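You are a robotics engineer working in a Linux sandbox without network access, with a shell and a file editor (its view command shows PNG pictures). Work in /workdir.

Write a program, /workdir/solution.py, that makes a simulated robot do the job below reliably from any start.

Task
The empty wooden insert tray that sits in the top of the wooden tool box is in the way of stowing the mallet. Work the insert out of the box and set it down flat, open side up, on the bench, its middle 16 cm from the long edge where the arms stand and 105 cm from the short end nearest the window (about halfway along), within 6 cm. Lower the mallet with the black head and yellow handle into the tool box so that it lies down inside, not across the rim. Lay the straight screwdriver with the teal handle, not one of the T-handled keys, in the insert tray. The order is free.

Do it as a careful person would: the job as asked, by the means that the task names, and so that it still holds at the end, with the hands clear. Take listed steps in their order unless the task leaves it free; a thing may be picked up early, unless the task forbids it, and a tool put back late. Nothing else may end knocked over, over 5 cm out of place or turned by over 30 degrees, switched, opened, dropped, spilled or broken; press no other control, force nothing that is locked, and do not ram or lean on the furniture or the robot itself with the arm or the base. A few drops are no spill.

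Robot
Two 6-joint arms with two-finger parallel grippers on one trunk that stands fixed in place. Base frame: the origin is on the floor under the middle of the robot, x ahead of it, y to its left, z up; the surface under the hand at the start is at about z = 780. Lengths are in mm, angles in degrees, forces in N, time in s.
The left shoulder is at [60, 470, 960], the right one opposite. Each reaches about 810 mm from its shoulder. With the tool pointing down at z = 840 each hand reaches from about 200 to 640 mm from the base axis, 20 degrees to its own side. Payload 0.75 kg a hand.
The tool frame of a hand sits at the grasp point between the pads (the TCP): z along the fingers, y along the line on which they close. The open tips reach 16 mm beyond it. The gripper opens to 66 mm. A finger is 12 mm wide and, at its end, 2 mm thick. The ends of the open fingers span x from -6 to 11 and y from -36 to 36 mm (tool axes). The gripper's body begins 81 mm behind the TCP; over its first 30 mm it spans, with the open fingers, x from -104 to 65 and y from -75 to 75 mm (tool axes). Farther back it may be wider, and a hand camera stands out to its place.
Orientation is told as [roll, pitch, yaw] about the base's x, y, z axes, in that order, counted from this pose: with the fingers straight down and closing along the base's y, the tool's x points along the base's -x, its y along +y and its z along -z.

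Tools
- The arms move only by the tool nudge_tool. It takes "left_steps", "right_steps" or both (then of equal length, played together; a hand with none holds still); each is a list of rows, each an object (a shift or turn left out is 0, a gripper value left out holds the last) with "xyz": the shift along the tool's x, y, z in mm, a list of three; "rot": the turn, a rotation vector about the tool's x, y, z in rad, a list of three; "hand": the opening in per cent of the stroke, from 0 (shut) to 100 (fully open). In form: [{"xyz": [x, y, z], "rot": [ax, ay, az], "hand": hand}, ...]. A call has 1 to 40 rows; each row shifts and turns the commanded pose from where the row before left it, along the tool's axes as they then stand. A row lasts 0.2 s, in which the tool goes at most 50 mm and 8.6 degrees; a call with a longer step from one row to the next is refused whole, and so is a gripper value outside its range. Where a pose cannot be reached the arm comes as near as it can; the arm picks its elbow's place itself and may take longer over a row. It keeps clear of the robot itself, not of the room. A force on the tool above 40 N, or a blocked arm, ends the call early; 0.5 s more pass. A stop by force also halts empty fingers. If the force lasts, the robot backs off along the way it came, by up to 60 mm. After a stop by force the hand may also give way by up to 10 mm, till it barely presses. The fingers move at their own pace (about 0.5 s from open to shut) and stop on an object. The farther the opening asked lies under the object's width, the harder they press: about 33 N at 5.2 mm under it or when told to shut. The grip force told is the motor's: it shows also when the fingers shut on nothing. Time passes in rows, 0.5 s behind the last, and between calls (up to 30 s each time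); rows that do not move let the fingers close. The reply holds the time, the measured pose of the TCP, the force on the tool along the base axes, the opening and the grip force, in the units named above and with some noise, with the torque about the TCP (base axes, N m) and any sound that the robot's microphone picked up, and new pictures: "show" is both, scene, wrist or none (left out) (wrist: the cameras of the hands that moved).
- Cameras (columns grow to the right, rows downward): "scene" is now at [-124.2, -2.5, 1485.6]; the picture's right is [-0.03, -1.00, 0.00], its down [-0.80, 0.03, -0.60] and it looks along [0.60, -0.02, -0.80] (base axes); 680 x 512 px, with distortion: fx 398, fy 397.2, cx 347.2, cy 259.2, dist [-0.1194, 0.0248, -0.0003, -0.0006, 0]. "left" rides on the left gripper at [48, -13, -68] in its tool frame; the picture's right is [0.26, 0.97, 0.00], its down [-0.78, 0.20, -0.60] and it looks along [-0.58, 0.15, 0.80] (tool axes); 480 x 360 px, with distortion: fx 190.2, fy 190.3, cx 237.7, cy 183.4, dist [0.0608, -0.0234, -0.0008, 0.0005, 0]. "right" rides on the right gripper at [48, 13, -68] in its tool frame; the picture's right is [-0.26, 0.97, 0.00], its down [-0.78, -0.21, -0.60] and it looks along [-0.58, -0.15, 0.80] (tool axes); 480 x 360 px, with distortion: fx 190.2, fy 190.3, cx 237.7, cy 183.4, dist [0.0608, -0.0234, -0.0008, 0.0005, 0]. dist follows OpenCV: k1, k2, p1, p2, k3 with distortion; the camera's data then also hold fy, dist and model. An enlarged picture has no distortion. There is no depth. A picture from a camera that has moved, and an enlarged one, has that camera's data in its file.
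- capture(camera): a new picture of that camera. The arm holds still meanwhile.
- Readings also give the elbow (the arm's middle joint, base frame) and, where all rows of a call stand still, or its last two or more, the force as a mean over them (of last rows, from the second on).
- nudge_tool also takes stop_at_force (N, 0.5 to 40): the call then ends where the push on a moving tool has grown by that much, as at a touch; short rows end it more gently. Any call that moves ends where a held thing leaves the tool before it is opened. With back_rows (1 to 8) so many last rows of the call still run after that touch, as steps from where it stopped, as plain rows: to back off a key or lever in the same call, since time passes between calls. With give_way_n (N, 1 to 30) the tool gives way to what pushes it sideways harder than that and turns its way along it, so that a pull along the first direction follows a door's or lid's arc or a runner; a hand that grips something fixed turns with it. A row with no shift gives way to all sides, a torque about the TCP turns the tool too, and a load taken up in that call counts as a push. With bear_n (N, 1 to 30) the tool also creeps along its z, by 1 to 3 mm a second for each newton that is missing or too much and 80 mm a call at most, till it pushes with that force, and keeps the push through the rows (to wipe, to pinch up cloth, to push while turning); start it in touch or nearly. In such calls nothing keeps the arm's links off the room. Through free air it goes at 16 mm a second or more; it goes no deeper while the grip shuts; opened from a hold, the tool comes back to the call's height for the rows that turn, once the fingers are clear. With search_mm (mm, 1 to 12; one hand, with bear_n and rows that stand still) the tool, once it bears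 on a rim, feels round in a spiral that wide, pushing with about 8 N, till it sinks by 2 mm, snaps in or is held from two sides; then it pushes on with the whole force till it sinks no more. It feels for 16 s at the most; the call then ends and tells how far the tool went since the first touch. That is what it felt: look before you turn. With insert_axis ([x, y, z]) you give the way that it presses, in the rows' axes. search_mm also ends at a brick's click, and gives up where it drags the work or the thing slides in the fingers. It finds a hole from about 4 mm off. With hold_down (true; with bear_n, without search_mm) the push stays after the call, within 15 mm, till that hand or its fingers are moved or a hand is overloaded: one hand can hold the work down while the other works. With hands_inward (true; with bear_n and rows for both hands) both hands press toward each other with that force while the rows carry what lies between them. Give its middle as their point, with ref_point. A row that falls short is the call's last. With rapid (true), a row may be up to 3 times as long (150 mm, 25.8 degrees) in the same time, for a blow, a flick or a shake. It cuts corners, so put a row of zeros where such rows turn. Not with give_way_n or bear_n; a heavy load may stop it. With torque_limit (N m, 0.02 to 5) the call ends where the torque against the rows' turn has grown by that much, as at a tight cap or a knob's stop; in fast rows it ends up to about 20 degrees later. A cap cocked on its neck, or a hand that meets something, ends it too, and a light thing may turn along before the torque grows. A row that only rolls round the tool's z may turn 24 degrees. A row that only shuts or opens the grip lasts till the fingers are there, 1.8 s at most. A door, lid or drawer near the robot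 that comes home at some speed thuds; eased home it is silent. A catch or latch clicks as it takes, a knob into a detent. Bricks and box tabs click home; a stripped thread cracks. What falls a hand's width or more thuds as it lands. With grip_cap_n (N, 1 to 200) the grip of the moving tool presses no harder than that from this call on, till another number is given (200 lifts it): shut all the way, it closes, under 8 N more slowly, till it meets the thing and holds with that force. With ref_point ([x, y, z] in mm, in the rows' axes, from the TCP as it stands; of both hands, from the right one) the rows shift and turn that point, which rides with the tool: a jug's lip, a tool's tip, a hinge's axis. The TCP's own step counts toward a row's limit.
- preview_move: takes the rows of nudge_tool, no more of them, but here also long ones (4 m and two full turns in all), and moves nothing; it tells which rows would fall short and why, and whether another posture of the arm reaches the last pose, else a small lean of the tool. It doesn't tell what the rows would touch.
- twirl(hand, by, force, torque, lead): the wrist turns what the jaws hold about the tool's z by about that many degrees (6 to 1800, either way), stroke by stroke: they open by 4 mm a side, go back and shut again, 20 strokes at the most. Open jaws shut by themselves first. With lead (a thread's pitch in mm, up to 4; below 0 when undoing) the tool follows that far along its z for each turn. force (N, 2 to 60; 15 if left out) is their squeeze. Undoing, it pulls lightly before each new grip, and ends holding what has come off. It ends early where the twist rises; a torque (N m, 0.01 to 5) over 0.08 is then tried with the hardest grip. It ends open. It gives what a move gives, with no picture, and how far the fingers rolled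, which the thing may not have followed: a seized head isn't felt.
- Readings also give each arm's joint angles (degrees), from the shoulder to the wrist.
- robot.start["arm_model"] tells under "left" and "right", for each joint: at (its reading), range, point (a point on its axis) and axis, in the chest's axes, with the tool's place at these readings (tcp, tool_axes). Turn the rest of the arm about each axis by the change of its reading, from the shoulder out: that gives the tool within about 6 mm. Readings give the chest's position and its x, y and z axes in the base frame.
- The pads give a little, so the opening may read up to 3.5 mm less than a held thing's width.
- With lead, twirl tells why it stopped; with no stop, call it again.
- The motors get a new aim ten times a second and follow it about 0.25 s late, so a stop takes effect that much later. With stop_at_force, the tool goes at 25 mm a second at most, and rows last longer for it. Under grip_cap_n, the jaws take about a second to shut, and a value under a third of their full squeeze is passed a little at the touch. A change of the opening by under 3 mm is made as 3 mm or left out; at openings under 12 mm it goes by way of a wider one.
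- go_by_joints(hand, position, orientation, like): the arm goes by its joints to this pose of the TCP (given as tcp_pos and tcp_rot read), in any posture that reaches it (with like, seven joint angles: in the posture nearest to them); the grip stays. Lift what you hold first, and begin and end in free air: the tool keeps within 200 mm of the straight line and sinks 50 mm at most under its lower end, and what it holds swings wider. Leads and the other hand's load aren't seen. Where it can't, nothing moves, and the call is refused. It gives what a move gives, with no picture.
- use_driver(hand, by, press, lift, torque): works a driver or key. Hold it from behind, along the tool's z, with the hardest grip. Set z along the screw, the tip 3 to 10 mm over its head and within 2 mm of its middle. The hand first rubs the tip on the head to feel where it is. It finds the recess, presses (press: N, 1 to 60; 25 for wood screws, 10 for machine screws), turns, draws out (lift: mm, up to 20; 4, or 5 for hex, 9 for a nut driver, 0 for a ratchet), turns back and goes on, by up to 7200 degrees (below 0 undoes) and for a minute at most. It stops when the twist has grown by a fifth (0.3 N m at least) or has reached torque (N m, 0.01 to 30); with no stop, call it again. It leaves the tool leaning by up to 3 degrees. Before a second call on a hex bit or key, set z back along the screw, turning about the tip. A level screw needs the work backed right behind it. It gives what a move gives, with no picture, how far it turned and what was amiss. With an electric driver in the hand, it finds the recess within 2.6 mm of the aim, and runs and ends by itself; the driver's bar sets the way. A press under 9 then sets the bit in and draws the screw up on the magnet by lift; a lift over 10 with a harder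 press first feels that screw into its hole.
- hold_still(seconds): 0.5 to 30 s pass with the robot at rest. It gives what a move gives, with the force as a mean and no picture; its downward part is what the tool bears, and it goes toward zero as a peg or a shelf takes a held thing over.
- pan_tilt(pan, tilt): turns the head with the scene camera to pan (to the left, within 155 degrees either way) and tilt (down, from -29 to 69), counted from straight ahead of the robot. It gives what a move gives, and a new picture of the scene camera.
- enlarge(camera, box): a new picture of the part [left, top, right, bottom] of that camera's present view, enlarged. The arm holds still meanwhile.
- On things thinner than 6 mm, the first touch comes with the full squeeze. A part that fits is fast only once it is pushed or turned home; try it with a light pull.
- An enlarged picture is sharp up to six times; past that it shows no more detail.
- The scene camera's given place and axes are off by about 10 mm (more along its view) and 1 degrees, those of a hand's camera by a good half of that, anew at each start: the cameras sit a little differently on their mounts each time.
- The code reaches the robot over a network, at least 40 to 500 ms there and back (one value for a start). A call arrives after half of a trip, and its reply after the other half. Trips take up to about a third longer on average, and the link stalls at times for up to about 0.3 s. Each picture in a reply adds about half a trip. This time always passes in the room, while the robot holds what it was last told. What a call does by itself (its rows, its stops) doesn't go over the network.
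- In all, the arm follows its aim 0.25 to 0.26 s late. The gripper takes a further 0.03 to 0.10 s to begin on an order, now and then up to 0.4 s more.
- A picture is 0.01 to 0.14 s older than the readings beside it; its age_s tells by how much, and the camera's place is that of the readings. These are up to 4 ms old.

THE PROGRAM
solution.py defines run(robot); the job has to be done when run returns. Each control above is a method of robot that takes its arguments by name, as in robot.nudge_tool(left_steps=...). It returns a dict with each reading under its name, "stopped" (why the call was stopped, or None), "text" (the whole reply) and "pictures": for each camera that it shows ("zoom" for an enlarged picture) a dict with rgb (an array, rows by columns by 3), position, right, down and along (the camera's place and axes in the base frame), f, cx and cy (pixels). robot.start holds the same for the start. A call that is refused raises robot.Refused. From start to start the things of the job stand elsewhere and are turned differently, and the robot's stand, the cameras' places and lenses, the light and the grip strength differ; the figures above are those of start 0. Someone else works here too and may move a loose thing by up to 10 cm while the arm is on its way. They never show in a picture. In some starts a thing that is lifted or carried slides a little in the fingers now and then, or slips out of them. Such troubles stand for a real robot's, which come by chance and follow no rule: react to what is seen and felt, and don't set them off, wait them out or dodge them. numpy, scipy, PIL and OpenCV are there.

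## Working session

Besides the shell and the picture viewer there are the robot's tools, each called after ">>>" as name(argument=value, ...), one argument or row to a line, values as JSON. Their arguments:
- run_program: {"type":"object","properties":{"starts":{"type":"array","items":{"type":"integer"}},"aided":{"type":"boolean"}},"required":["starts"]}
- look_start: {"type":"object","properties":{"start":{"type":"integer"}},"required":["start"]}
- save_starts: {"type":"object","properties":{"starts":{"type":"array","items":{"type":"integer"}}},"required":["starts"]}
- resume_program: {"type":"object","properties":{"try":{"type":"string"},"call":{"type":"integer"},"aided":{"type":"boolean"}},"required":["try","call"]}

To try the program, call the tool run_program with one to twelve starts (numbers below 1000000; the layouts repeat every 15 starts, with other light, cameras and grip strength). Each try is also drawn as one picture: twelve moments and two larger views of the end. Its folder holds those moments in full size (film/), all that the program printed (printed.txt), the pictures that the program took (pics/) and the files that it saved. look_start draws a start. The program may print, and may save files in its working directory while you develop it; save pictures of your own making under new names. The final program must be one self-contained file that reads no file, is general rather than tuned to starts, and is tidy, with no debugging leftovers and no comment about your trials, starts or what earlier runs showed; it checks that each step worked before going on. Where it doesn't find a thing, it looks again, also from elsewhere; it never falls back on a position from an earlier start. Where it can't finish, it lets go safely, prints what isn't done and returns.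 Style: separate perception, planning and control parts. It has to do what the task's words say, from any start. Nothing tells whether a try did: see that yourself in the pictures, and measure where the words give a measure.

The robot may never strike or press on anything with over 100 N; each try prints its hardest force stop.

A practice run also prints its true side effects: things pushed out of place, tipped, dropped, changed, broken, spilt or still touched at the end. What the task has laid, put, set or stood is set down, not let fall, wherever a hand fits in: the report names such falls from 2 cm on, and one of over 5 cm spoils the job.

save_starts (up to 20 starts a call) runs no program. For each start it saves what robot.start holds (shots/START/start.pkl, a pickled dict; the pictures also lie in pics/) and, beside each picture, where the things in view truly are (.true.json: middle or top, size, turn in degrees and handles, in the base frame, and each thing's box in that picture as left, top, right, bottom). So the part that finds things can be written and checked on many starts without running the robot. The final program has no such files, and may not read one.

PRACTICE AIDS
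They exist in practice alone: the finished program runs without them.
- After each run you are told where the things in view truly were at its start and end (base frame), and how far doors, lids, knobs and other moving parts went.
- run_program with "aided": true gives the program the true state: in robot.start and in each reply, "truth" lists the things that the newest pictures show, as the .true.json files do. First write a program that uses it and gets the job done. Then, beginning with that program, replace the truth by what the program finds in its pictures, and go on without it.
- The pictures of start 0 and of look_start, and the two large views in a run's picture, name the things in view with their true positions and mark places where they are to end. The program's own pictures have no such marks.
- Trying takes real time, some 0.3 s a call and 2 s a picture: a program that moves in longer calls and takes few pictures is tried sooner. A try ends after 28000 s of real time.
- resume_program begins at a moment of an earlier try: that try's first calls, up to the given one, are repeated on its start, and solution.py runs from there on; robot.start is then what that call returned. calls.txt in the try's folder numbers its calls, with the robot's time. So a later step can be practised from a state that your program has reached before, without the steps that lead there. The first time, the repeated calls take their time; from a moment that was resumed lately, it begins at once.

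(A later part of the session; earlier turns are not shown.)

```bash
cd /workdir && cat src/00_head.py src/10_geometry.py src/20_things.py src/25_robot_shape.py
```

```text
"""Clears the insert tray out of the tool box, stows the mallet in the box and lays the screwdriver in the tray.

The file goes from models of the things and the robot over perception, planning and control to the job itself.
Lengths are in mm and angles in degrees; poses are in the base frame unless told otherwise.
"""

import contextlib
import copy
import itertools
from collections.abc import Callable
from dataclasses import dataclass, replace
from functools import cached_property

import cv2
import numpy as np
from scipy.sparse.csgraph import dijkstra
from scipy.spatial.transform import Rotation


# ----------------------------------------------------------------------------
# Geometry
# ----------------------------------------------------------------------------

UP = np.array([0.0, 0.0, 1.0])
TOOL_DOWN = np.diag([-1.0, 1.0, -1.0])


def unit(v):
    v = np.asarray(v, float)
    return v / np.linalg.norm(v, axis=-1, keepdims=True)


def turn(axis, degrees):
    """Rotation matrix about an axis."""
    return Rotation.from_rotvec(unit(axis) * np.radians(degrees)).as_matrix()


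def heading(v):
    """Direction of a vector seen from above, in degrees."""
    return float(np.degrees(np.arctan2(v[1], v[0])))


def direction(degrees):
    return np.array([np.cos(np.radians(degrees)), np.sin(np.radians(degrees)), 0.0])


def wrap(degrees, period=360.0):
    return (degrees + period / 2) % period - period / 2


class Pose:
    """A rigid placement: position p and rotation matrix R."""

    def __init__(self, p=(0, 0, 0), R=None):
        self.p = np.array(p, float)
        self.R = np.eye(3) if R is None else np.array(R, float)

    @staticmethod
    def flat(x, y, z, yaw):
        return Pose((x, y, z), turn(UP, yaw))

    @staticmethod
    def small(six):
        """From a shift in mm and a rotation vector in degrees."""
        return Pose(six[:3], Rotation.from_rotvec(np.radians(six[3:6])).as_matrix())

    def __matmul__(self, other):
        R = self.R @ other.R
        return Pose(self.R @ other.p + self.p, 1.5 * R - 0.5 * R @ R.T @ R)  # keeps rounding errors from growing

    def __repr__(self):
        rpy = Rotation.from_matrix(self.R).as_euler("xyz", degrees=True)
        return f"{np.round(self.p, 1).tolist()} {np.round(rpy, 1).tolist()}"

    def six(self):
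        return np.r_[self.p, Rotation.from_matrix(self.R).as_rotvec(degrees=True)]

    def inverse(self):
        return Pose(-self.R.T @ self.p, self.R.T)

    def apply(self, points):
        return np.asarray(points, float) @ self.R.T + self.p

    def local(self, points):
        return (np.asarray(points, float) - self.p) @ self.R

    def shifted(self, shift):
        return Pose(self.p + shift, self.R)

    def led(self, step):
        """Shifted and turned about its own origin, along the outer axes."""
        return Pose(self.p + step.p, step.R @ self.R)

    def toward(self, other, share):
        spin = Rotation.from_matrix(self.R.T @ other.R).as_rotvec()
        return Pose(self.p + share * (other.p - self.p), self.R @ Rotation.from_rotvec(share * spin).as_matrix())

    def gap(self, other):
        """Distance in mm and angle in degrees to another pose."""
        cosine = np.clip((np.trace(self.R.T @ other.R) - 1) / 2, -1, 1)
        return float(np.linalg.norm(other.p - self.p)), float(np.degrees(np.arccos(cosine)))

    @property
    def yaw(self):
        return heading(self.R[:, 0])

    @property
    def tilt(self):
        return float(np.degrees(np.arccos(np.clip(self.R[2, 2], -1, 1))))


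class Block:
    """A cuboid between two corners given in a frame."""

    def __init__(self, low, high, frame=None):
        self.low, self.high = np.minimum(low, high).astype(float), np.maximum(low, high).astype(float)
        self.frame = frame or Pose()

    def placed(self, pose):
        return Block(self.low, self.high, pose @ self.frame)

    def grown(self, margin):
        return Block(self.low - margin, self.high + margin, self.frame)

    def distance(self, points):
        """Signed distance of points from the surface."""
        q = self.frame.local(points)
        d = np.maximum(self.low - q, q - self.high)
        return np.linalg.norm(np.maximum(d, 0), axis=-1) + np.minimum(d.max(axis=-1), 0)

    def entry(self, eye, rays):
        """How many times its length each ray from the eye goes before it meets the block."""
        origin, rays = self.frame.local(eye), rays @ self.frame.R
        rays = np.where(np.abs(rays) < 1e-9, 1e-9, rays)
        a, b = (self.low - origin) / rays, (self.high - origin) / rays
        near, far = np.minimum(a, b), np.maximum(a, b)
        enter = np.maximum(np.maximum(near[..., 0], near[..., 1]), near[..., 2])
        leave = np.minimum(np.minimum(far[..., 0], far[..., 1]), far[..., 2])
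        return np.where((enter < leave) & (leave > 0), enter, np.inf)

    def skin(self, step):
        """Points spread over the surface."""
        axes = [np.linspace(a, b, int(np.ceil((b - a) / step)) + 1) for a, b in zip(self.low, self.high)]
        grid = np.stack(np.meshgrid(*axes, indexing="ij"), -1).reshape(-1, 3)
        outer = (np.isclose(grid, self.low) | np.isclose(grid, self.high)).any(axis=1)
        return self.frame.apply(grid[outer])


class Turned:
    """A convex turned part: (station, radius) pairs along the x axis of a frame, flattened in z by oval."""

    def __init__(self, profile, frame=None, oval=1.0):
        self.frame, self.oval = frame or Pose(), oval
        self.stations, self.radii = np.array(profile, float).T
        x = np.union1d(self.stations, np.arange(self.stations[0], self.stations[-1], 12.0))[:, None, None]
        angles = np.linspace(0, 2 * np.pi, 48, endpoint=False)
        circle = np.c_[0 * angles, np.cos(angles), oval * np.sin(angles)]
        self.mesh = self.frame.apply(np.interp(x, self.stations, self.radii) * circle + x * (1, 0, 0)).reshape(-1, 3)

    def hides(self, eye, points):
        q = self.frame.local(points - np.arange(1.5, 130, 4.0)[:, None, None] * unit(points - eye))
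        radii = np.interp(q[..., 0], self.stations, self.radii, 0, 0)
        return (np.hypot(q[..., 1], q[..., 2] / self.oval) < radii - 0.8).any(axis=0)


def bar(a, b, radius):
    """A block of square section from point a to point b."""
    along = unit(b - a)
    side = unit(np.cross(UP if abs(along[2]) < 0.99 else [1.0, 0, 0], along))
    frame = Pose(a, np.column_stack([along, side, np.cross(along, side)]))
    return Block((0, -radius, -radius), (np.linalg.norm(b - a), radius, radius), frame)


def placed(blocks, pose):
    return [block.placed(pose) for block in blocks]


def first_entry(blocks, eye, rays):
    out = np.full(rays.shape[:-1], np.inf)
    for block in blocks:
        out = np.minimum(out, block.entry(eye, rays))
    return out


def outline(half_x, half_y, z):
    """The four sides of a level rectangle, as pairs of points."""
    c = [(half_x, half_y, z), (-half_x, half_y, z), (-half_x, -half_y, z), (half_x, -half_y, z)]
    return [(c[i], c[(i + 1) % 4]) for i in range(4)]


def uprights(half_x, half_y, low, high):
    return [((sx * half_x, sy * half_y, low), (sx * half_x, sy * half_y, high)) for sx in (-1, 1) for sy in (-1, 1)]


def open_case(half_x, half_y, height, wall, floor):
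    """Floor and four walls of an open case that stands on its frame's origin."""
    blocks = [Block((-half_x, -half_y, 0), (half_x, half_y, floor))]
    for s in (-1, 1):
        blocks.append(Block((s * half_x, -half_y, 0), (s * (half_x - wall), half_y, height)))
        blocks.append(Block((-half_x, s * half_y, 0), (half_x, s * (half_y - wall), height)))
    return blocks


def skin(blocks, step):
    return np.concatenate([block.skin(step) for block in blocks])


# ----------------------------------------------------------------------------
# What the things look like (mm, each in its own frame)
# ----------------------------------------------------------------------------

# Bench: origin at the corner of its top from which the task measures, x across it, y along it.
BENCH_Z = 780.0
BENCH_SIZE, BENCH_SLAB = (1200.0, 2100.0), 42.0
BENCH_BLOCKS = [Block((0, 0, -BENCH_SLAB), (*BENCH_SIZE, 0))]
BENCH_BLOCK = Block((-2000, -2000, BENCH_Z - 100), (2000, 2000, BENCH_Z))  # all of its level, in the base frame
BENCH_SIDES = [((x, 0, z), (x, BENCH_SIZE[1], z)) for x, z in ((0, 0), (0, -BENCH_SLAB), (BENCH_SIZE[0], 0))]
BENCH_ENDS = [((0, y, 0), (BENCH_SIZE[0], y, 0)) for y in (0, BENCH_SIZE[1])]
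GOAL_FROM_EDGE, GOAL_FROM_END, GOAL_TOLERANCE = 160.0, 1050.0, 60.0

BOX_HALF, BOX_HEIGHT, BOX_WALL, BOX_FLOOR = (125.0, 200.0), 178.0, 11.0, 10.0
BOX_INNER = (BOX_HALF[0] - BOX_WALL, BOX_HALF[1] - BOX_WALL)
LEDGE_TOP, LEDGE_SIZE = 148.0, 10.0
BOX_BLOCKS = open_case(*BOX_HALF, BOX_HEIGHT, BOX_WALL, BOX_FLOOR) + [
    Block((s * BOX_INNER[0], -BOX_INNER[1], LEDGE_TOP - LEDGE_SIZE), (s * (BOX_INNER[0] - LEDGE_SIZE), BOX_INNER[1], LEDGE_TOP))
    for s in (-1, 1)]
BOX_INSIDE_EDGES = outline(*BOX_INNER, BOX_FLOOR) + [
    ((s * x, -BOX_INNER[1], z), (s * x, BOX_INNER[1], z)) for s in (-1, 1)
    for x, z in ((BOX_INNER[0], LEDGE_TOP), (BOX_INNER[0] - LEDGE_SIZE, LEDGE_TOP - LEDGE_SIZE))]
BOX_EDGES = (outline(*BOX_HALF, BOX_HEIGHT) + outline(*BOX_INNER, BOX_HEIGHT) + outline(*BOX_HALF, 0.0)
             + uprights(*BOX_HALF, 0.0, BOX_HEIGHT) + BOX_INSIDE_EDGES)

TRAY_HALF, TRAY_HEIGHT, TRAY_WALL = (112.0, 98.0), 28.0, 6.0
TRAY_INNER = (TRAY_HALF[0] - TRAY_WALL, TRAY_HALF[1] - TRAY_WALL)
TRAY_BLOCKS = open_case(*TRAY_HALF, TRAY_HEIGHT, TRAY_WALL, TRAY_WALL)
TRAY_CORNERS = np.reshape(uprights(*TRAY_HALF, 0.0, TRAY_HEIGHT), (-1, 3))
TRAY_EDGES = (outline(*TRAY_HALF, TRAY_HEIGHT) + outline(*TRAY_INNER, TRAY_HEIGHT)
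              + outline(*TRAY_INNER, TRAY_WALL) + outline(*TRAY_HALF, 0.0) + uprights(*TRAY_HALF, 0.0, TRAY_HEIGHT))

# Mallet: origin in the middle of the head, x along the handle. Handle parts are (from, to, radius).
HEAD_RADIUS, HEAD_HALF = 29.0, 50.0
SHAFT, GRIP, CAP = (29.0, 184.0, 11.5), (184.0, 265.0, 15.5), (265.0, 290.0, 13.5)
MALLET_DROOP, SHAFT_OVAL = 3.0, 0.88
HEAD_PROFILE = [(-HEAD_HALF, 24), (-47, 27), (-31, 28.1), (-15, 28.8), (0, HEAD_RADIUS)]
MALLET_PARTS = [Turned(HEAD_PROFILE + [(-x, r) for x, r in HEAD_PROFILE[-2::-1]], Pose(R=turn(UP, 90)))] + [
    Turned(profile, oval=SHAFT_OVAL) for profile in (
        [(28, SHAFT[2]), (169, SHAFT[2])], [(169, 12.3), (SHAFT[1], 12.3)], [(GRIP[0], GRIP[2]), (GRIP[1], GRIP[2])],
        [(CAP[0], CAP[2]), (CAP[1] - 6, CAP[2]), (CAP[1], 8.5)])]
MALLET_BLOCKS = [Block((-HEAD_RADIUS, -HEAD_HALF, -12), (HEAD_RADIUS, HEAD_HALF, 12), Pose(R=turn([0, 1, 0], a)))
                 for a in (0, 45, 90, 135)] + [Block((a, -r, -r), (b, r, r)) for a, b, r in (SHAFT, GRIP, CAP)]

# Screwdriver: origin in the middle of the handle, x toward the tip.
HANDLE, BLADE = (-36.0, 36.0, 9.0), (36.0, 120.0, 2.1)
DRIVER_PARTS = [Turned([(HANDLE[0], 6.5), (-32, 8.8), (32, 8.8), (HANDLE[1], 6.5)]), Turned([(x, BLADE[2]) for x in BLADE[:2]])]
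DRIVER_BLOCKS = [Block((a, -r, -r), (b, r, r)) for a, b, r in (HANDLE, BLADE)]


def lying_mallet(x, y, yaw, floor=BENCH_Z):
    return Pose((x, y, floor + HEAD_RADIUS), turn(UP, yaw) @ turn([0, 1, 0], MALLET_DROOP))


def lying_driver(x, y, yaw, floor=BENCH_Z):
    return Pose.flat(x, y, floor + HANDLE[2], yaw)


SHAPES = {"box": BOX_BLOCKS, "tray": TRAY_BLOCKS, "mallet": MALLET_BLOCKS, "screwdriver": DRIVER_BLOCKS}
TOOL_ENDS = {"mallet": [(0, -HEAD_HALF, 0), (0, HEAD_HALF, 0), (-HEAD_RADIUS, 0, 0), (CAP[1], 0, 0)],
             "screwdriver": [(HANDLE[0], 0, 0), (BLADE[1], 0, 0)]}


class Scene:
    """Where the things are, as far as known, and where those left a hand that were not set down in their place."""

    def __init__(self):
        self.poses, self.fallen = {}, {}
        self.bench = None

    def contents(self, name):
        """The things that go along when that one is moved."""
        if name == "box":
            return [other for other, pose in self.poses.items() if other != name and self.holds(name, pose.p)]
        return ["screwdriver"] if name == "tray" and self.lies_in("screwdriver", name) else []

    def move(self, name, pose):
        for other in self.contents(name):
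            self.poses[other] = pose @ self.poses[name].inverse() @ self.poses[other]
        self.poses[name] = pose

    def others(self, name):
        """The poses of all but that thing and what would be carried in it."""
        carried = [name] + (self.contents(name) if name == "tray" else [])
        return {other: pose for other, pose in self.poses.items() if other not in carried}

    def blocks(self, left_out=None):
        return [block for name, pose in self.others(left_out).items() for block in placed(SHAPES[name], pose)]

    def holds(self, case, points, slack=0.0):
        """Whether all the points lie over the inside of the box or the tray."""
        inner = np.array(BOX_INNER if case == "box" else TRAY_INNER)
        return case in self.poses and bool((np.abs(self.poses[case].local(points)[..., :2]) < inner + slack).all())

    def floor_under(self, point):
        """The height of the topmost floor at a place."""
        if self.holds("tray", point):
            return self.poses["tray"].p[2] + TRAY_WALL
        return BENCH_Z + BOX_FLOOR * self.holds("box", point)

    def lies_in(self, name, case):
        """Whether a tool lies wholly inside the box or the tray, below its rim."""
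        if name not in self.poses or case not in self.poses:
            return False
        ends = self.poses[name].apply(TOOL_ENDS[name])
        heights = self.poses[case].local(ends)[:, 2]
        rim, slack = (BOX_HEIGHT - HEAD_RADIUS, 35.0) if case == "box" else (TRAY_HEIGHT, 4.0)
        return self.holds(case, ends, slack) and 0 < heights.min() and heights.max() < rim

    @property
    def tray_at_box(self):
        return "tray" in self.poses and self.holds("box", self.poses["tray"].p, BOX_WALL)

    @property
    def tray_seated(self):
        return self.tray_at_box and self.poses["tray"].tilt < 3 and abs(self.poses["tray"].p[2] - BENCH_Z - LEDGE_TOP) < 10

    @property
    def tray_placed(self):
        distance = self.poses["tray"].gap(Pose(self.tray_goal))[0] if "tray" in self.poses else np.inf
        return distance < 0.7 * GOAL_TOLERANCE and self.poses["tray"].tilt < 3

    @property
    def tray_goal(self):
        return self.bench.apply((GOAL_FROM_EDGE, GOAL_FROM_END, 0.0))


# ----------------------------------------------------------------------------
# What the robot looks like (its hand in the tool frame, its stand in the base frame)
# ----------------------------------------------------------------------------

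SIDES = ("left", "right")
TIP, STROKE, PAD_MIDDLE = 17.0, 66.0, 3.0
PALM_BLOCKS = [Block((-28, -75, -116), (26, 75, -81)), Block((-104, -26, -140), (-28, 26, -84)),
               Block((42, -24, -88), (65, 24, -67)), Block((-36, -36, -215), (36, 36, -116))]
STAND_FRONT = 182.0
STAND_BLOCKS = [Block((-200, -640, 700), (STAND_FRONT, 640, 838))] + [
    Block((-30, s * 385, 838), (145, s * 555, 985)) for s in (-1, 1)]


def finger_blocks(opening):
    steps = ((TIP, 2, -4, 10, 7), (2, -14, -8, 15, 14), (-14, -30, -11, 18, 23), (-30, -44, -13, 23, 31), (-44, -81, -18, 30, 42))
    return [Block((x0, s * opening / 2, z0), (x1, s * (opening / 2 + thick), z1))
            for s in (-1, 1) for z0, z1, x0, x1, thick in steps]


def fingertips(opening):
    return np.array([(x, s * (opening / 2 + 1), TIP) for x in (-3, 9) for s in (-1, 1)])


def finger_edges(side, opening):
    """The fingers' outline as the camera on that hand sees it."""
    near, y, end = (-1 if side == "left" else 1), opening / 2 + 1.2, 20.7
    edges = [((8.2, near * (y - 2.5), end), (13.2, near * (y + 8.7), -5)), ((8.2, -near * y, end), (14, -near * y, -5))]
    for s in (-1, 1):
        edges += [((8.2, s * y, end), (-2.8, s * y, end)), ((-2.8, s * y, end), (-10, s * y, -20))]
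    return edges


def read_pose(reply, side):
    angles = Rotation.from_euler("xyz", reply[side + "_tcp_rot"], degrees=True)
    return Pose(reply[side + "_tcp_pos"], angles.as_matrix() @ TOOL_DOWN)


class ArmModel:
    """One arm's links, and how far its hand and its camera lie from where the readings put them."""

    SAG = 10.0

    def __init__(self, start, side):
        self.side = side
        model = start["arm_model"][side]
        points = np.array(model["point"]) + start["chest position"]
        self.shoulder, elbow, wrist = points[1], points[3], points[5]
        self.upper, self.fore = np.linalg.norm(elbow - self.shoulder), np.linalg.norm(wrist - elbow)
        self.hand = np.linalg.norm(np.array(model["tcp"]) + start["chest position"] - wrist)
        self.sense = np.sign(model["axis"][0][2])
        self.limits = np.array(model["range"])[[0, 1, 3, 4, 5, 6]]
        self.crook = np.radians(model["at"][3]) - np.arccos(unit(elbow - self.shoulder) @ unit(wrist - elbow))
        self.offset, self.twist = np.zeros(3), np.eye(3)
        self.camera = read_pose(start, side).inverse() @ told_pose(start["pictures"][side])

    def facing(self, points, turns):
        """For tool poses, the turn about the vertical that takes the base's x into the plane of the arm."""
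        x, y, _ = (points - self.hand * turns[..., 2] - self.shoulder).T
        return Rotation.from_rotvec(np.multiply.outer(np.arctan2(y, x), UP)).as_matrix()

    def tool(self, reply):
        read = read_pose(reply, self.side)
        facing = self.facing(read.p, read.R)
        return Pose(read.p + facing @ self.offset, facing @ self.twist @ facing.T @ read.R)

    def opening(self, reply):
        return reply[self.side + "_gripper_width"]

    def as_read(self, points, turns):
        facing = self.facing(points, turns)
        return points - facing @ self.offset, facing @ self.twist.T @ facing.swapaxes(-1, -2) @ turns

    def correct(self, reply, tool):
        """Takes note that the tool truly had this pose at those readings. Such errors turn with the arm's plane."""
        read = read_pose(reply, self.side)
        facing = self.facing(read.p, read.R)
        self.offset, self.twist = (tool.p - read.p) @ facing, facing.T @ tool.R @ read.R.T @ facing

    def fingers(self, reply):
        return placed(finger_blocks(self.opening(reply)), self.tool(reply))

    def links(self, reply):
        tool, elbow = self.tool(reply), np.array(reply[self.side + "_elbow"])
        wrist = tool.apply((0, 0, -self.hand))
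        return placed(PALM_BLOCKS, tool) + [bar(self.shoulder, elbow, 60), Block(elbow - 75, elbow + 75),
                                            bar(elbow, wrist, 28), bar(wrist + 0.4 * (elbow - wrist), wrist, 42)]

    def joints(self, points, turns):
        """Joint angles and elbows for read tool poses, with the elbow up, and how much reach is to spare."""
        d = points - self.hand * turns[:, :, 2] - self.shoulder
        span = np.linalg.norm(d, axis=1)
        longest = self.upper + self.fore
        s = np.clip(span, 100, longest - 0.01)
        way = np.arctan2(d[:, 1], d[:, 0])
        lean = np.arccos(d[:, 2] / span) - np.arccos((self.upper ** 2 + s ** 2 - self.fore ** 2) / (2 * self.upper * s))
        bend = np.arccos((s ** 2 - self.upper ** 2 - self.fore ** 2) / (2 * self.upper * self.fore))
        elbows = self.shoulder + self.upper * np.c_[np.sin(lean) * np.cos(way), np.sin(lean) * np.sin(way), np.cos(lean)]
        M = Rotation.from_euler("ZY", np.c_[way, lean + bend]).as_matrix().transpose(0, 2, 1) @ turns
        angles = np.degrees(np.c_[self.sense * way, lean - self.crook, bend + self.crook,
                                  self.sense * np.unwrap(np.arctan2(M[:, 1, 2], M[:, 0, 2])),
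                                  np.arccos(np.clip(M[:, 2, 2], -1, 1)),
                                  self.sense * np.unwrap(np.arctan2(M[:, 2, 1], -M[:, 2, 0]))])
        return angles, elbows, np.minimum(longest - span, np.hypot(d[:, 0], d[:, 1]) - 100)

    def posture(self, track):
        """Elbows, wrists, spare reach (mm) and spare joint travel (degrees) along a track."""
        angles, elbows, spare = self.joints(*self.as_read(track.p + self.SAG * UP, track.R))
        travel = np.minimum(angles - self.limits[:, 0], self.limits[:, 1] - angles).min(axis=1)
        return elbows, track.p - self.hand * track.R[:, :, 2], spare, np.minimum(travel, angles[:, 4] - 12)

    def swung(self, pose, shoulder, elbow):
        """A read tool pose with the shoulder leant and the elbow bent further by those angles."""
        axis = np.cross(UP, pose.apply((0, 0, -self.hand)) - self.shoulder)
        for pivot, angle in ((self.joints(pose.p[None], pose.R[None])[1][0], elbow), (self.shoulder, shoulder)):
            pose = Pose(pivot, turn(axis, angle)) @ pose.shifted(-pivot)
        return pose
```

```bash
cd /workdir && cat src/30_camera.py src/32_cases.py
```

```text
# ----------------------------------------------------------------------------
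# Perception: pictures and edge fitting
# ----------------------------------------------------------------------------

GOOD_FIT = 0.55
PIECE_SHARES = np.linspace(0.08, 0.92, 7)


def told_pose(picture):
    axes = np.column_stack([picture["right"], picture["down"], picture["along"]])
    return Pose(picture["position"], Rotation.from_matrix(axes).as_matrix())


class View:
    """A picture with its lens, the pose of its camera and the robot's parts that hide things in it."""

    def __init__(self, picture, pose, screens=()):
        self.rgb = np.ascontiguousarray(picture["rgb"])
        self.pose = pose
        self.focal = np.array([picture["f"], picture.get("fy", picture["f"])], float)
        self.centre = np.array([picture["cx"], picture["cy"]], float)
        self.dist = np.array(picture.get("dist", np.zeros(5)), float)
        self.size = np.array(self.rgb.shape[1::-1])
        self.screens = placed(screens, pose.inverse())
        self.shade = np.log(cv2.GaussianBlur(self.rgb.astype(np.float32), (0, 0), 0.7) + 12.0)

    @cached_property
    def paints(self):
        """How yellow, how dark and how teal each pixel is, in steps that the eye would just call clear."""
        r, g, b = self.shade.transpose(2, 0, 1)
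        yellow = np.maximum(g - b - 1.3 * np.abs(r - g), 0)
        teal = np.maximum(g - r - 1.5 * np.maximum(b - g, 0) - np.maximum(g - b - 0.1, 0), 0)
        return np.dstack([yellow / 0.1, -(r + g + b) / 0.9, teal / 0.1]).astype(np.float32)

    def pixels(self, q):
        """Pixels of points given in the camera's frame."""
        n = q[..., :2] / np.maximum(q[..., 2:], 1e-3)
        r2 = np.minimum((n ** 2).sum(-1, keepdims=True), 2.8)
        k1, k2, p1, p2, _ = self.dist
        x, y = np.clip(n[..., :1], -2, 2), np.clip(n[..., 1:], -2, 2)
        skew = np.concatenate([2 * p1 * x * y + p2 * (r2 + 2 * x * x), p1 * (r2 + 2 * y * y) + 2 * p2 * x * y], -1)
        return (n * (1 + k1 * r2 + k2 * r2 ** 2) + skew) * self.focal + self.centre

    def project(self, points):
        return self.pixels(self.pose.local(points))

    def scale(self, points):
        """Pixels per mm at the points."""
        return self.focal[0] / np.maximum(self.pose.local(points)[..., 2], 1e-3)

    def rays(self, pixels):
        """Rays through the pixels, in the camera's frame and of depth one."""
        n = (pixels - self.centre) / self.focal
        ones = np.ones(n.shape[:-1] + (1,))
        for _ in range(6):
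            n = n + (pixels - self.pixels(np.concatenate([n, ones], -1))) / self.focal
        return np.concatenate([n, ones], -1)

    def on_level(self, pixels, z):
        """Where the rays through the pixels meet a level plane."""
        rays = self.rays(np.asarray(pixels, float)) @ self.pose.R.T
        return self.pose.p + rays * (z - self.pose.p[2]) / np.minimum(rays[..., 2:], -1e-3)

    def obstacles(self, blocks):
        return self.screens + placed(blocks, self.pose.inverse())

    def shows(self, points, blocks=(), border=3):
        """Whether points lie in the picture with neither the robot nor the blocks before them."""
        q = self.pose.local(points)
        uv = self.pixels(q)
        inside = (q[..., 2] > 10) & (uv >= border).all(-1) & (uv <= self.size - 1 - border).all(-1)
        return inside & (first_entry(self.obstacles(blocks), np.zeros(3), q) >= 1)

    def clarity(self, points, blocks):
        """From 0 to 1, how well small things at the points could be made out."""
        return self.shows(points, blocks, 25) * np.minimum(1, 300 / np.linalg.norm(points - self.pose.p, axis=1)) ** 3

    def sight(self, blocks, step=3):
        """For each pixel, the depth at which the robot or one of the blocks begins; zero at the border."""
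        grid = np.dstack(np.meshgrid(*(np.arange(0, n, step) + step // 2 for n in self.size))).astype(float)
        depth = np.minimum(first_entry(self.obstacles(blocks), np.zeros(3), self.rays(grid)), 1e4).astype(np.float32)
        depth = cv2.resize(depth, None, fx=step, fy=step, interpolation=cv2.INTER_NEAREST)
        depth = cv2.erode(depth[:self.size[1], :self.size[0]], np.ones((3, 3), np.uint8))
        depth[[0, -1]], depth[:, [0, -1]] = 0, 0
        return depth

    def within(self, sight, q, uv):
        """Whether points, given in the camera's frame and as pixels, lie before what bounds the sight."""
        at = np.clip(uv + 0.5, 0, self.size - 1).astype(int)
        return (q[..., 2] > 10) & (q[..., 2] < sight[at[..., 1], at[..., 0]])

    def sample(self, image, uv):
        flat = np.clip(uv, -1e4, 1e4).reshape(-1, uv.shape[-2], 2).astype(np.float32)
        out = cv2.remap(image, flat[..., 0], flat[..., 1], cv2.INTER_LINEAR, borderMode=cv2.BORDER_REPLICATE)
        return out.reshape(uv.shape[:-1] + image.shape[2:])


def edge_pieces(edges, length):
    """Cuts edges into pieces, each given by seven points along it."""
    pieces = []
    for a, b in np.array(edges, float):
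        count = max(1, round(np.linalg.norm(b - a) / length))
        shares = (np.arange(count)[:, None] + PIECE_SHARES) / count
        pieces.append(a + shares[..., None] * (b - a))
    return np.concatenate(pieces)


def edge_candidates(view, uv, normals, reach, keep=7):
    """Offsets and strengths of the colour steps that run parallel to each projected piece."""
    offsets = np.arange(-reach, reach + 0.25, 0.5)
    strips = view.sample(view.shade, uv[:, :, None] + offsets[:, None] * normals[:, None, None])
    slopes = np.gradient(strips, 0.5, axis=2)
    profile = np.linalg.norm(np.median(slopes, axis=1), axis=-1) / np.sqrt(3)
    inner = profile[:, 1:-1]
    peaks = np.where((inner >= profile[:, :-2]) & (inner > profile[:, 2:]), inner, 0.0)
    best = np.argsort(-peaks, axis=1)[:, :keep]
    left, top, right = (np.take_along_axis(profile, best + i, 1) for i in range(3))
    place = offsets[best + 1] + 0.25 * (left - right) / np.minimum(left - 2 * top + right, -1e-9)
    height = np.take_along_axis(peaks, best, 1)
    return np.where(height > 0, place, 1e3), height ** 2 / (height ** 2 + 0.035 ** 2)


def piece_normals(uv):
    return unit(uv[:, -1] - uv[:, 0]) @ np.array([[0, 1.0], [-1, 0]])


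def edge_support(view, pieces):
    """From 0 to 1, how clear an edge lies right on each piece."""
    uv = view.project(pieces)
    place, strength = edge_candidates(view, uv, piece_normals(uv), 4, 3)
    return (strength * np.exp(-0.5 * (place / 1.2) ** 2)).max(axis=1)


def fit_edges(measures, sigma, starts=150):
    """Finds the parameters, zero beforehand give or take sigma, that lay model edges onto picture edges.

    measures holds (view, locate) pairs; locate(parameters) gives the visible pieces in the camera's frame.
    Returns the parameters, the share of the pieces that found an edge, and the parameters' covariance.
    """
    sigma = np.asarray(sigma, float)
    size = len(sigma)
    rng = np.random.default_rng(0)
    best = np.zeros(size)
    for widths, count in (((8, 6, 4, 3, 2.5, 2, 1.5, 1.5), starts), ((3, 2.5, 2, 1.5, 1.2, 1.2), starts // 4), ((1.2, 1.0, 1.0, 1.0), 1)):
        parts = []
        for view, locate in measures:
            uv = view.pixels(locate(best * sigma))
            normals = piece_normals(uv)
            moved = [view.pixels(locate((best + 0.02 * e) * sigma)[:, 3]) - uv[:, 3] for e in np.eye(size)]
            slope = np.einsum("kmi,mi->mk", np.array(moved), normals) / 0.02
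            spread = np.median(np.linalg.norm(slope, axis=1))
            reach = int(np.clip(3 * spread + 5, 8, 70)) if count == starts else 10
            parts.append((slope, *edge_candidates(view, uv, normals, reach, 12)))
        slope, place, strength = (np.concatenate(part) for part in zip(*parts))
        scatter = 1.0 if count == starts else min(1.0, 3.0 / np.median(np.linalg.norm(slope, axis=1)))
        steps = rng.normal(size=(count, size)) * scatter
        steps[0] = 0
        for width in widths:
            miss = place - (steps @ slope.T)[..., None]
            pull = strength * np.exp(-0.5 * (miss / width) ** 2)
            pick = pull.argmax(axis=2)[..., None]
            support = np.take_along_axis(pull, pick, 2)[..., 0]
            weight = support / max(width, 1.0) ** 2
            normal = np.einsum("nm,mi,mj->nij", weight, slope, slope, optimize=True) + np.eye(size)
            right = (weight * np.take_along_axis(miss, pick, 2)[..., 0]) @ slope - (best + steps)
            steps = steps + np.linalg.solve(normal, right[..., None])[..., 0]
        winner = np.argmax(support.sum(axis=1) - 0.25 * ((best + steps) ** 2).sum(axis=1))
        best = best + steps[winner]
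    return best * sigma, float(support[winner].mean()), np.linalg.inv(normal[winner]) * np.outer(sigma, sigma)


def visible_pieces(view, pieces, pose, blocks):
    """The pieces of a thing's edges that show in a view; blocks are what may hide them."""
    points = pose.apply(pieces)
    uv = view.project(points)
    seen = view.shows(points, [block.grown(-0.4) for block in blocks]).all(axis=1)
    return pieces[seen & (np.linalg.norm(uv[:, -1] - uv[:, 0], axis=1) > 4)]


class Joinery:
    """The edges of a thing that is made of blocks."""

    def __init__(self, edges, length, blocks):
        self.pieces, self.blocks = edge_pieces(edges, length), blocks

    def shown(self, view, pose, others):
        return visible_pieces(view, self.pieces, pose, others + placed(self.blocks, pose))


class Turnery:
    """The outline of a thing that is made of turned parts."""

    PIECE_PIXELS = 14

    def __init__(self, parts):
        self.parts = parts

    @staticmethod
    def outline(part, camera, step):
        """A part's outline as a camera sees it, in pieces that each span the angle step (rad)."""
        q = camera.local(part.mesh)
        q = q[(q[:, 2] > 15) & (np.abs(q[:, :2]).max(axis=1) < 2.5 * q[:, 2])]
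        if len(q) < 3:
            return np.zeros((0, 7, 3))
        flat = np.c_[q[:, :2], np.ones(len(q))] / q[:, 2:]
        ring = cv2.convexHull(flat[:, :2].astype(np.float32), returnPoints=False)[:, 0]
        ring = flat[np.r_[ring, ring[0]]]
        along = np.r_[0, np.cumsum(np.linalg.norm(np.diff(ring[:, :2], axis=0), axis=1))]
        count = max(6, int(along[-1] / step))
        at = (np.arange(count)[:, None] + PIECE_SHARES) * along[-1] / count
        u, v, w = (np.interp(at, along, column) for column in ring.T)
        return camera.apply(np.stack([u / w, v / w, 1 / w], axis=-1))

    def shown(self, view, pose, others):
        camera = pose.inverse() @ view.pose
        pieces = np.concatenate([self.outline(part, camera, self.PIECE_PIXELS / view.focal[0]) for part in self.parts])
        pieces = visible_pieces(view, pieces, pose, others)
        for part in self.parts:
            pieces = pieces[~part.hides(camera.p, pieces[:, ::3].reshape(-1, 3)).reshape(-1, 3).any(axis=1)]
        return pieces


def fit_shape(views, shape, others, guess, sigma, pivot=None, starts=150):
    """Fits a thing's edges; sigma tells how far it may be shifted and turned about the pivot, else its own frame.

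    Returns the pose and the share of the edges that were found, which is None if too little is in sight.
    """
    sigma = np.array(sigma, float)
    free = np.eye(6)[sigma > 0]
    pivot, score = pivot or guess, None
    offset = pivot.inverse() @ guess
    for scale in (1.0, 0.35, 0.15):
        shown = [(view, offset.apply(shape.shown(view, pivot @ offset, others))) for view in views]
        if sum(len(seen) for _, seen in shown) < 10:
            return pivot @ offset, None
        measures = [(view, lambda x, frame=view.pose.inverse() @ pivot, p=seen: (frame @ Pose.small(x @ free)).apply(p))
                    for view, seen in shown if len(seen)]
        x, score, _ = fit_edges(measures, sigma[sigma > 0] * scale, starts)
        pivot = pivot @ Pose.small(x @ free)
    return pivot @ offset, score


def best_fit(fits, least=GOOD_FIT):
    """The pose of the best of some fits, if it is good."""
    pose, score = max(fits, key=lambda fit: fit[1] or 0.0, default=(None, None))
    return pose if score and score > least else None


# ----------------------------------------------------------------------------
# Perception: the bench, the box and the tray
# ----------------------------------------------------------------------------

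BOX, TRAY = Joinery(BOX_EDGES, 40, BOX_BLOCKS), Joinery(TRAY_EDGES, 30, TRAY_BLOCKS)
BENCH = Joinery(BENCH_SIDES + BENCH_ENDS, 50, BENCH_BLOCKS)
INSIDE_PIECES = edge_pieces(BOX_INSIDE_EDGES, 25)
WORK_MIDDLE, WORK_RADIUS = np.array([450.0, 0.0]), 620.0


def find_rectangles(views, z, half, blocks, middle, radius, yaws, step, count):
    """The likeliest places (x, y, yaw) of a level rectangle whose middle is within radius of the given one."""
    n = int((radius + np.hypot(*half)) / step) + 2
    ticks = np.arange(-n, n + 1) * step
    points = np.dstack([*np.meshgrid(middle[0] + ticks, middle[1] + ticks), np.full((len(ticks),) * 2, z)])
    tensor, cover = np.zeros(points.shape, np.float32), np.zeros(points.shape[:2], np.float32)
    for view in views:
        q = view.pose.local(points)
        uv = view.pixels(q)
        seen = cv2.erode(view.within(view.sight(blocks), q, uv).astype(np.float32), np.ones((3, 3), np.uint8))
        flat = view.sample(view.shade, uv)
        gx, gy = (cv2.Sobel(flat, cv2.CV_32F, *order, scale=0.125) for order in ((1, 0), (0, 1)))
        tensor += np.dstack([(gx * gx).mean(-1), (gx * gy).mean(-1), (gy * gy).mean(-1)]) * seen[..., None]
        cover += seen
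    tensor /= np.maximum(cover, 1)[..., None]
    hx, hy = (int(round(h / step)) for h in half)
    found = []
    for yaw in yaws:
        c, s = np.cos(np.radians(yaw)), np.sin(np.radians(yaw))
        across_x, across_y = (tensor @ np.float32(w) for w in ((c * c, 2 * c * s, s * s), (s * s, -2 * c * s, c * c)))
        lean = (across_x - across_y) / (across_x + across_y + 0.04 ** 2)
        lean = cv2.warpAffine(lean, cv2.getRotationMatrix2D((n, n), float(yaw), 1), lean.shape)
        ends = cv2.dilate(cv2.boxFilter(lean, -1, (1, 2 * hy + 1), normalize=False), np.ones((1, 3), np.uint8))
        sides = cv2.dilate(cv2.boxFilter(-lean, -1, (2 * hx + 1, 1), normalize=False), np.ones((3, 1), np.uint8))
        score = sum(np.roll(ends, k * hx, 1) + np.roll(sides, k * hy, 0) for k in (-1, 1))
        score[np.hypot(*np.meshgrid(ticks, ticks)) > radius] = -np.inf
        for _ in range(count):
            row, column = np.unravel_index(score.argmax(), score.shape)
            found.append((score[row, column], *(middle + turn(UP, yaw)[:2, :2] @ ticks[[column, row]]), yaw))
            score[max(row - 2, 0):row + 3, max(column - 2, 0):column + 3] = -np.inf
    best = []
    for _, x, y, yaw in sorted(found, reverse=True):
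        if all(np.hypot(x - u, y - v) > 2.5 * step or abs(wrap(yaw - w, 180)) > 6 for u, v, w in best):
            best.append((x, y, yaw))
    return best[:count]


def edge_clarity(views, edges, pose, others):
    """From 0 to 1, how clearly some edges show, and how much of them."""
    shown = [(view, pose.apply(visible_pieces(view, edge_pieces(edges, 50), pose, others))) for view in views]
    found = [edge_support(view, pieces) for view, pieces in shown if len(pieces)]
    return sum(map(np.sum, found)) / (sum(map(len, found)) + 8)


def find_bench(views, box, others):
    """The bench's frame, given that its near edge runs between the robot's stand and the box."""
    half = np.array(BENCH_SIZE) / 2
    middle = np.array([half[0] + box.p[0] - BOX_HALF[0], 0.0])
    fits = []
    for x, y, yaw in find_rectangles(views, BENCH_Z, half, others, middle, 600.0, np.arange(-8, 8.1, 1), 8.0, 12):
        corner = Pose.flat(x, y, BENCH_Z, yaw) @ Pose((*-half, 0))
        if corner.local((STAND_FRONT, 0, 0))[0] < 50 and corner.local(box.p)[0] > BOX_HALF[0] - 40:
            pose, _ = fit_shape(views, BENCH, others, corner, (10, 10, 0, 0, 0, 0.7))
            fits.append((pose, np.prod([edge_clarity(views, edges, pose, others) for edges in (BENCH_SIDES, BENCH_ENDS)]) ** 0.5))
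    return best_fit(fits, 0.4)


def box_guesses(views):
    rim = np.array(BOX_HALF) - BOX_WALL / 2
    found = find_rectangles(views, BENCH_Z + BOX_HEIGHT, rim, [], WORK_MIDDLE, WORK_RADIUS, np.arange(-90, 90, 3), 6.0, 6)
    return [Pose.flat(x, y, BENCH_Z, yaw) for x, y, yaw in found]


def tray_guesses(views, others):
    rim = np.array(TRAY_HALF) - TRAY_WALL / 2
    found = find_rectangles(views, BENCH_Z + TRAY_HEIGHT, rim, others, WORK_MIDDLE, WORK_RADIUS, np.arange(-90, 90, 4), 5.0, 8)
    return [Pose.flat(x, y, BENCH_Z, yaw) for x, y, yaw in found]


def seated_tray(box, along):
    return box @ Pose((0, along, LEDGE_TOP))


def find_seated_tray(views, box):
    """Slides the tray along the ledges to where it best explains what shows inside the box; None if it is empty."""
    travel = BOX_INNER[1] - TRAY_HALF[1]
    options = [seated_tray(box, along) for along in np.linspace(-travel, travel, 61)] + [None]
    ends = TRAY.pieces[np.abs(TRAY.pieces[:, 0, 1] - TRAY.pieces[:, -1, 1]) < 1]
    walls = placed(BOX_BLOCKS, box)

    def evidence(tray):
        blocks = walls + (placed(TRAY_BLOCKS, tray) if tray else [])
        total = 0.0
        for view, (pose, pieces) in itertools.product(views, [(box, INSIDE_PIECES)] + ([(tray, ends)] if tray else [])):
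            seen = visible_pieces(view, pieces, pose, blocks)
            total += (edge_support(view, pose.apply(seen)) - 0.45).sum() if len(seen) else 0.0
        return total

    return max(options, key=evidence)


def supports(box):
    """What a falling tray may land on."""
    return placed(BOX_BLOCKS, box) + STAND_BLOCKS[:1] + [BENCH_BLOCK]


def resting_trays(blocks, fell, count=8000):
    """Positions and turns in which the tray could come to rest on some blocks after a fall from a pose.

    Each is let down at a chance place and leant till it lies as low as it can there.
    """
    rng = np.random.default_rng(0)
    spread = rng.choice([0.15, 0.5, 1.0], (count, 1))
    positions = fell.p + rng.normal(0, (50, 55, 0), (count, 3)) * spread ** [1, 0.5, 1]
    spins = Rotation.from_rotvec((np.radians(fell.yaw) + rng.normal(0, 0.2, (count, 1)) * spread) * UP)
    leans = rng.uniform(-1.7, 1.7, (count, 1)) * rng.choice([0, 1], (count, 1)) * (1, 0, 0)
    hull = np.concatenate([edge_pieces(outline(*TRAY_HALF, 0), 42).reshape(-1, 3), TRAY_CORNERS])
    ticks, sky = np.arange(-400, 401, 2.0), BENCH_Z + BOX_HEIGHT + 10
    grid = np.dstack([*np.meshgrid(fell.p[0] + ticks, fell.p[1] + ticks, indexing="ij"), np.full((len(ticks),) * 2, sky)])
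    tops = sky - first_entry(blocks, grid, -UP)

    def let_down(leans):
        turns = (Rotation.from_rotvec(leans) * spins).as_matrix()
        points = hull @ turns.transpose(0, 2, 1) + positions[:, None]
        x, y = np.clip((points - grid[0, 0])[..., :2] / 2 + 0.5, 0, len(ticks) - 1).astype(int).transpose(2, 0, 1)
        return (tops[x, y] - points[..., 2]).max(axis=1) + TRAY_HEIGHT / 3 * turns[:, 2, 2], turns

    lowest = let_down(leans)[0]
    for index, step in enumerate(np.geomspace(0.1, 0.01, 50)):
        trial = leans + np.outer(rng.normal(0, step, count), np.eye(3)[index % 2])
        heights = let_down(trial)[0]
        leans, lowest = np.where((heights < lowest)[:, None], trial, leans), np.minimum(heights, lowest)
    turns = let_down(leans)[1]
    return positions + np.outer(lowest - TRAY_HEIGHT / 3 * turns[:, 2, 2], UP), turns


def unexplained(view, box):
    """A mask of the pixels that do not lie on an edge of the empty box."""
    mask = np.ones(view.rgb.shape[:2], np.float32)
    lines = view.project(box.apply(visible_pieces(view, BOX.pieces, box, placed(BOX_BLOCKS, box))))
    return cv2.polylines(mask, list(lines.round().astype(np.int32)), False, 0.0, 3)


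def fallen_tray_guesses(views, box, others, fell, count=14):
    """Different poses whose edges show best, of a tray that fell from a pose."""
    positions, turns = resting_trays(supports(box), fell)
    ends, scores = TRAY.pieces[::2, 2:5:2].reshape(-1, 3), 0.0
    for view in views:
        gx, gy = (cv2.Sobel(view.shade, cv2.CV_32F, *order, scale=0.125) for order in ((1, 0), (0, 1)))
        tensor = np.dstack([(gx * gx).mean(-1), (gx * gy).mean(-1), (gy * gy).mean(-1)])
        mask = unexplained(view, box)
        tensor = cv2.GaussianBlur(tensor * mask[..., None], (0, 0), 3.5 * view.focal[0] / max(view.pose.gap(fell)[0], 200.0))
        q = view.pose.local(ends @ turns.transpose(0, 2, 1) + positions[:, None])
        uv = view.pixels(q)
        (tx, ty), uv, q = unit(uv[:, 1::2] - uv[:, ::2] + 1e-6).transpose(2, 0, 1), uv[:, ::2], q[:, ::2]
        xx, xy, yy = view.sample(tensor, uv).transpose(2, 0, 1)
        lean = ((ty * ty - tx * tx) * (xx - yy) - 4 * tx * ty * xy) / (xx + yy + 0.025 ** 2)
        eyes = (view.pose.p - positions)[:, None] @ turns
        seen = first_entry([block.grown(-0.4) for block in TRAY_BLOCKS], eyes, ends[::2] - eyes) >= 1
        scores = scores + ((lean - 0.25) * seen * view.within(view.sight(others), q, uv)).sum(axis=1)
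    guesses = []
    for index in np.argsort(-scores)[:400]:
        pose = Pose(positions[index], turns[index])
        if len(guesses) < count and all(pose.gap(other) @ np.array([1, 2]) > 28 for other in guesses):
            guesses.append(pose)
    return guesses


def tray_evidence(views, tray, box, others):
    """How much speaks for the tray at a pose, by the edges that the box does not account for."""
    if min(block.distance(tray.apply(TRAY.pieces)).min() for block in supports(box)) < -8:
        return -np.inf
    shown = [(view, tray.apply(TRAY.shown(view, tray, others))) for view in views]
    return sum((edge_support(view, pieces) - GOOD_FIT) @ view.sample(unexplained(view, box), view.project(pieces)).mean(axis=1)
               for view, pieces in shown if len(pieces))


def find_fallen_tray(views, box, others, fell, level_poses, known):
    """The best of some level poses and of all in which the tray may lie aslant, or None; known is its former pose, or None."""
    options = [(pose, tray_evidence(views, pose, box, others) + 3) for pose in level_poses]
    for guess in fallen_tray_guesses(views, box, others, fell) + ([known] if known else []):
        pose, _ = fit_shape(views, TRAY, others, guess, (8, 6, 5, 3, 3, 2.5))
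        options.append((pose, tray_evidence(views, pose, box, others) - 0.2 * sum(guess.gap(pose))))
    return best_fit(options, 4.0)
```

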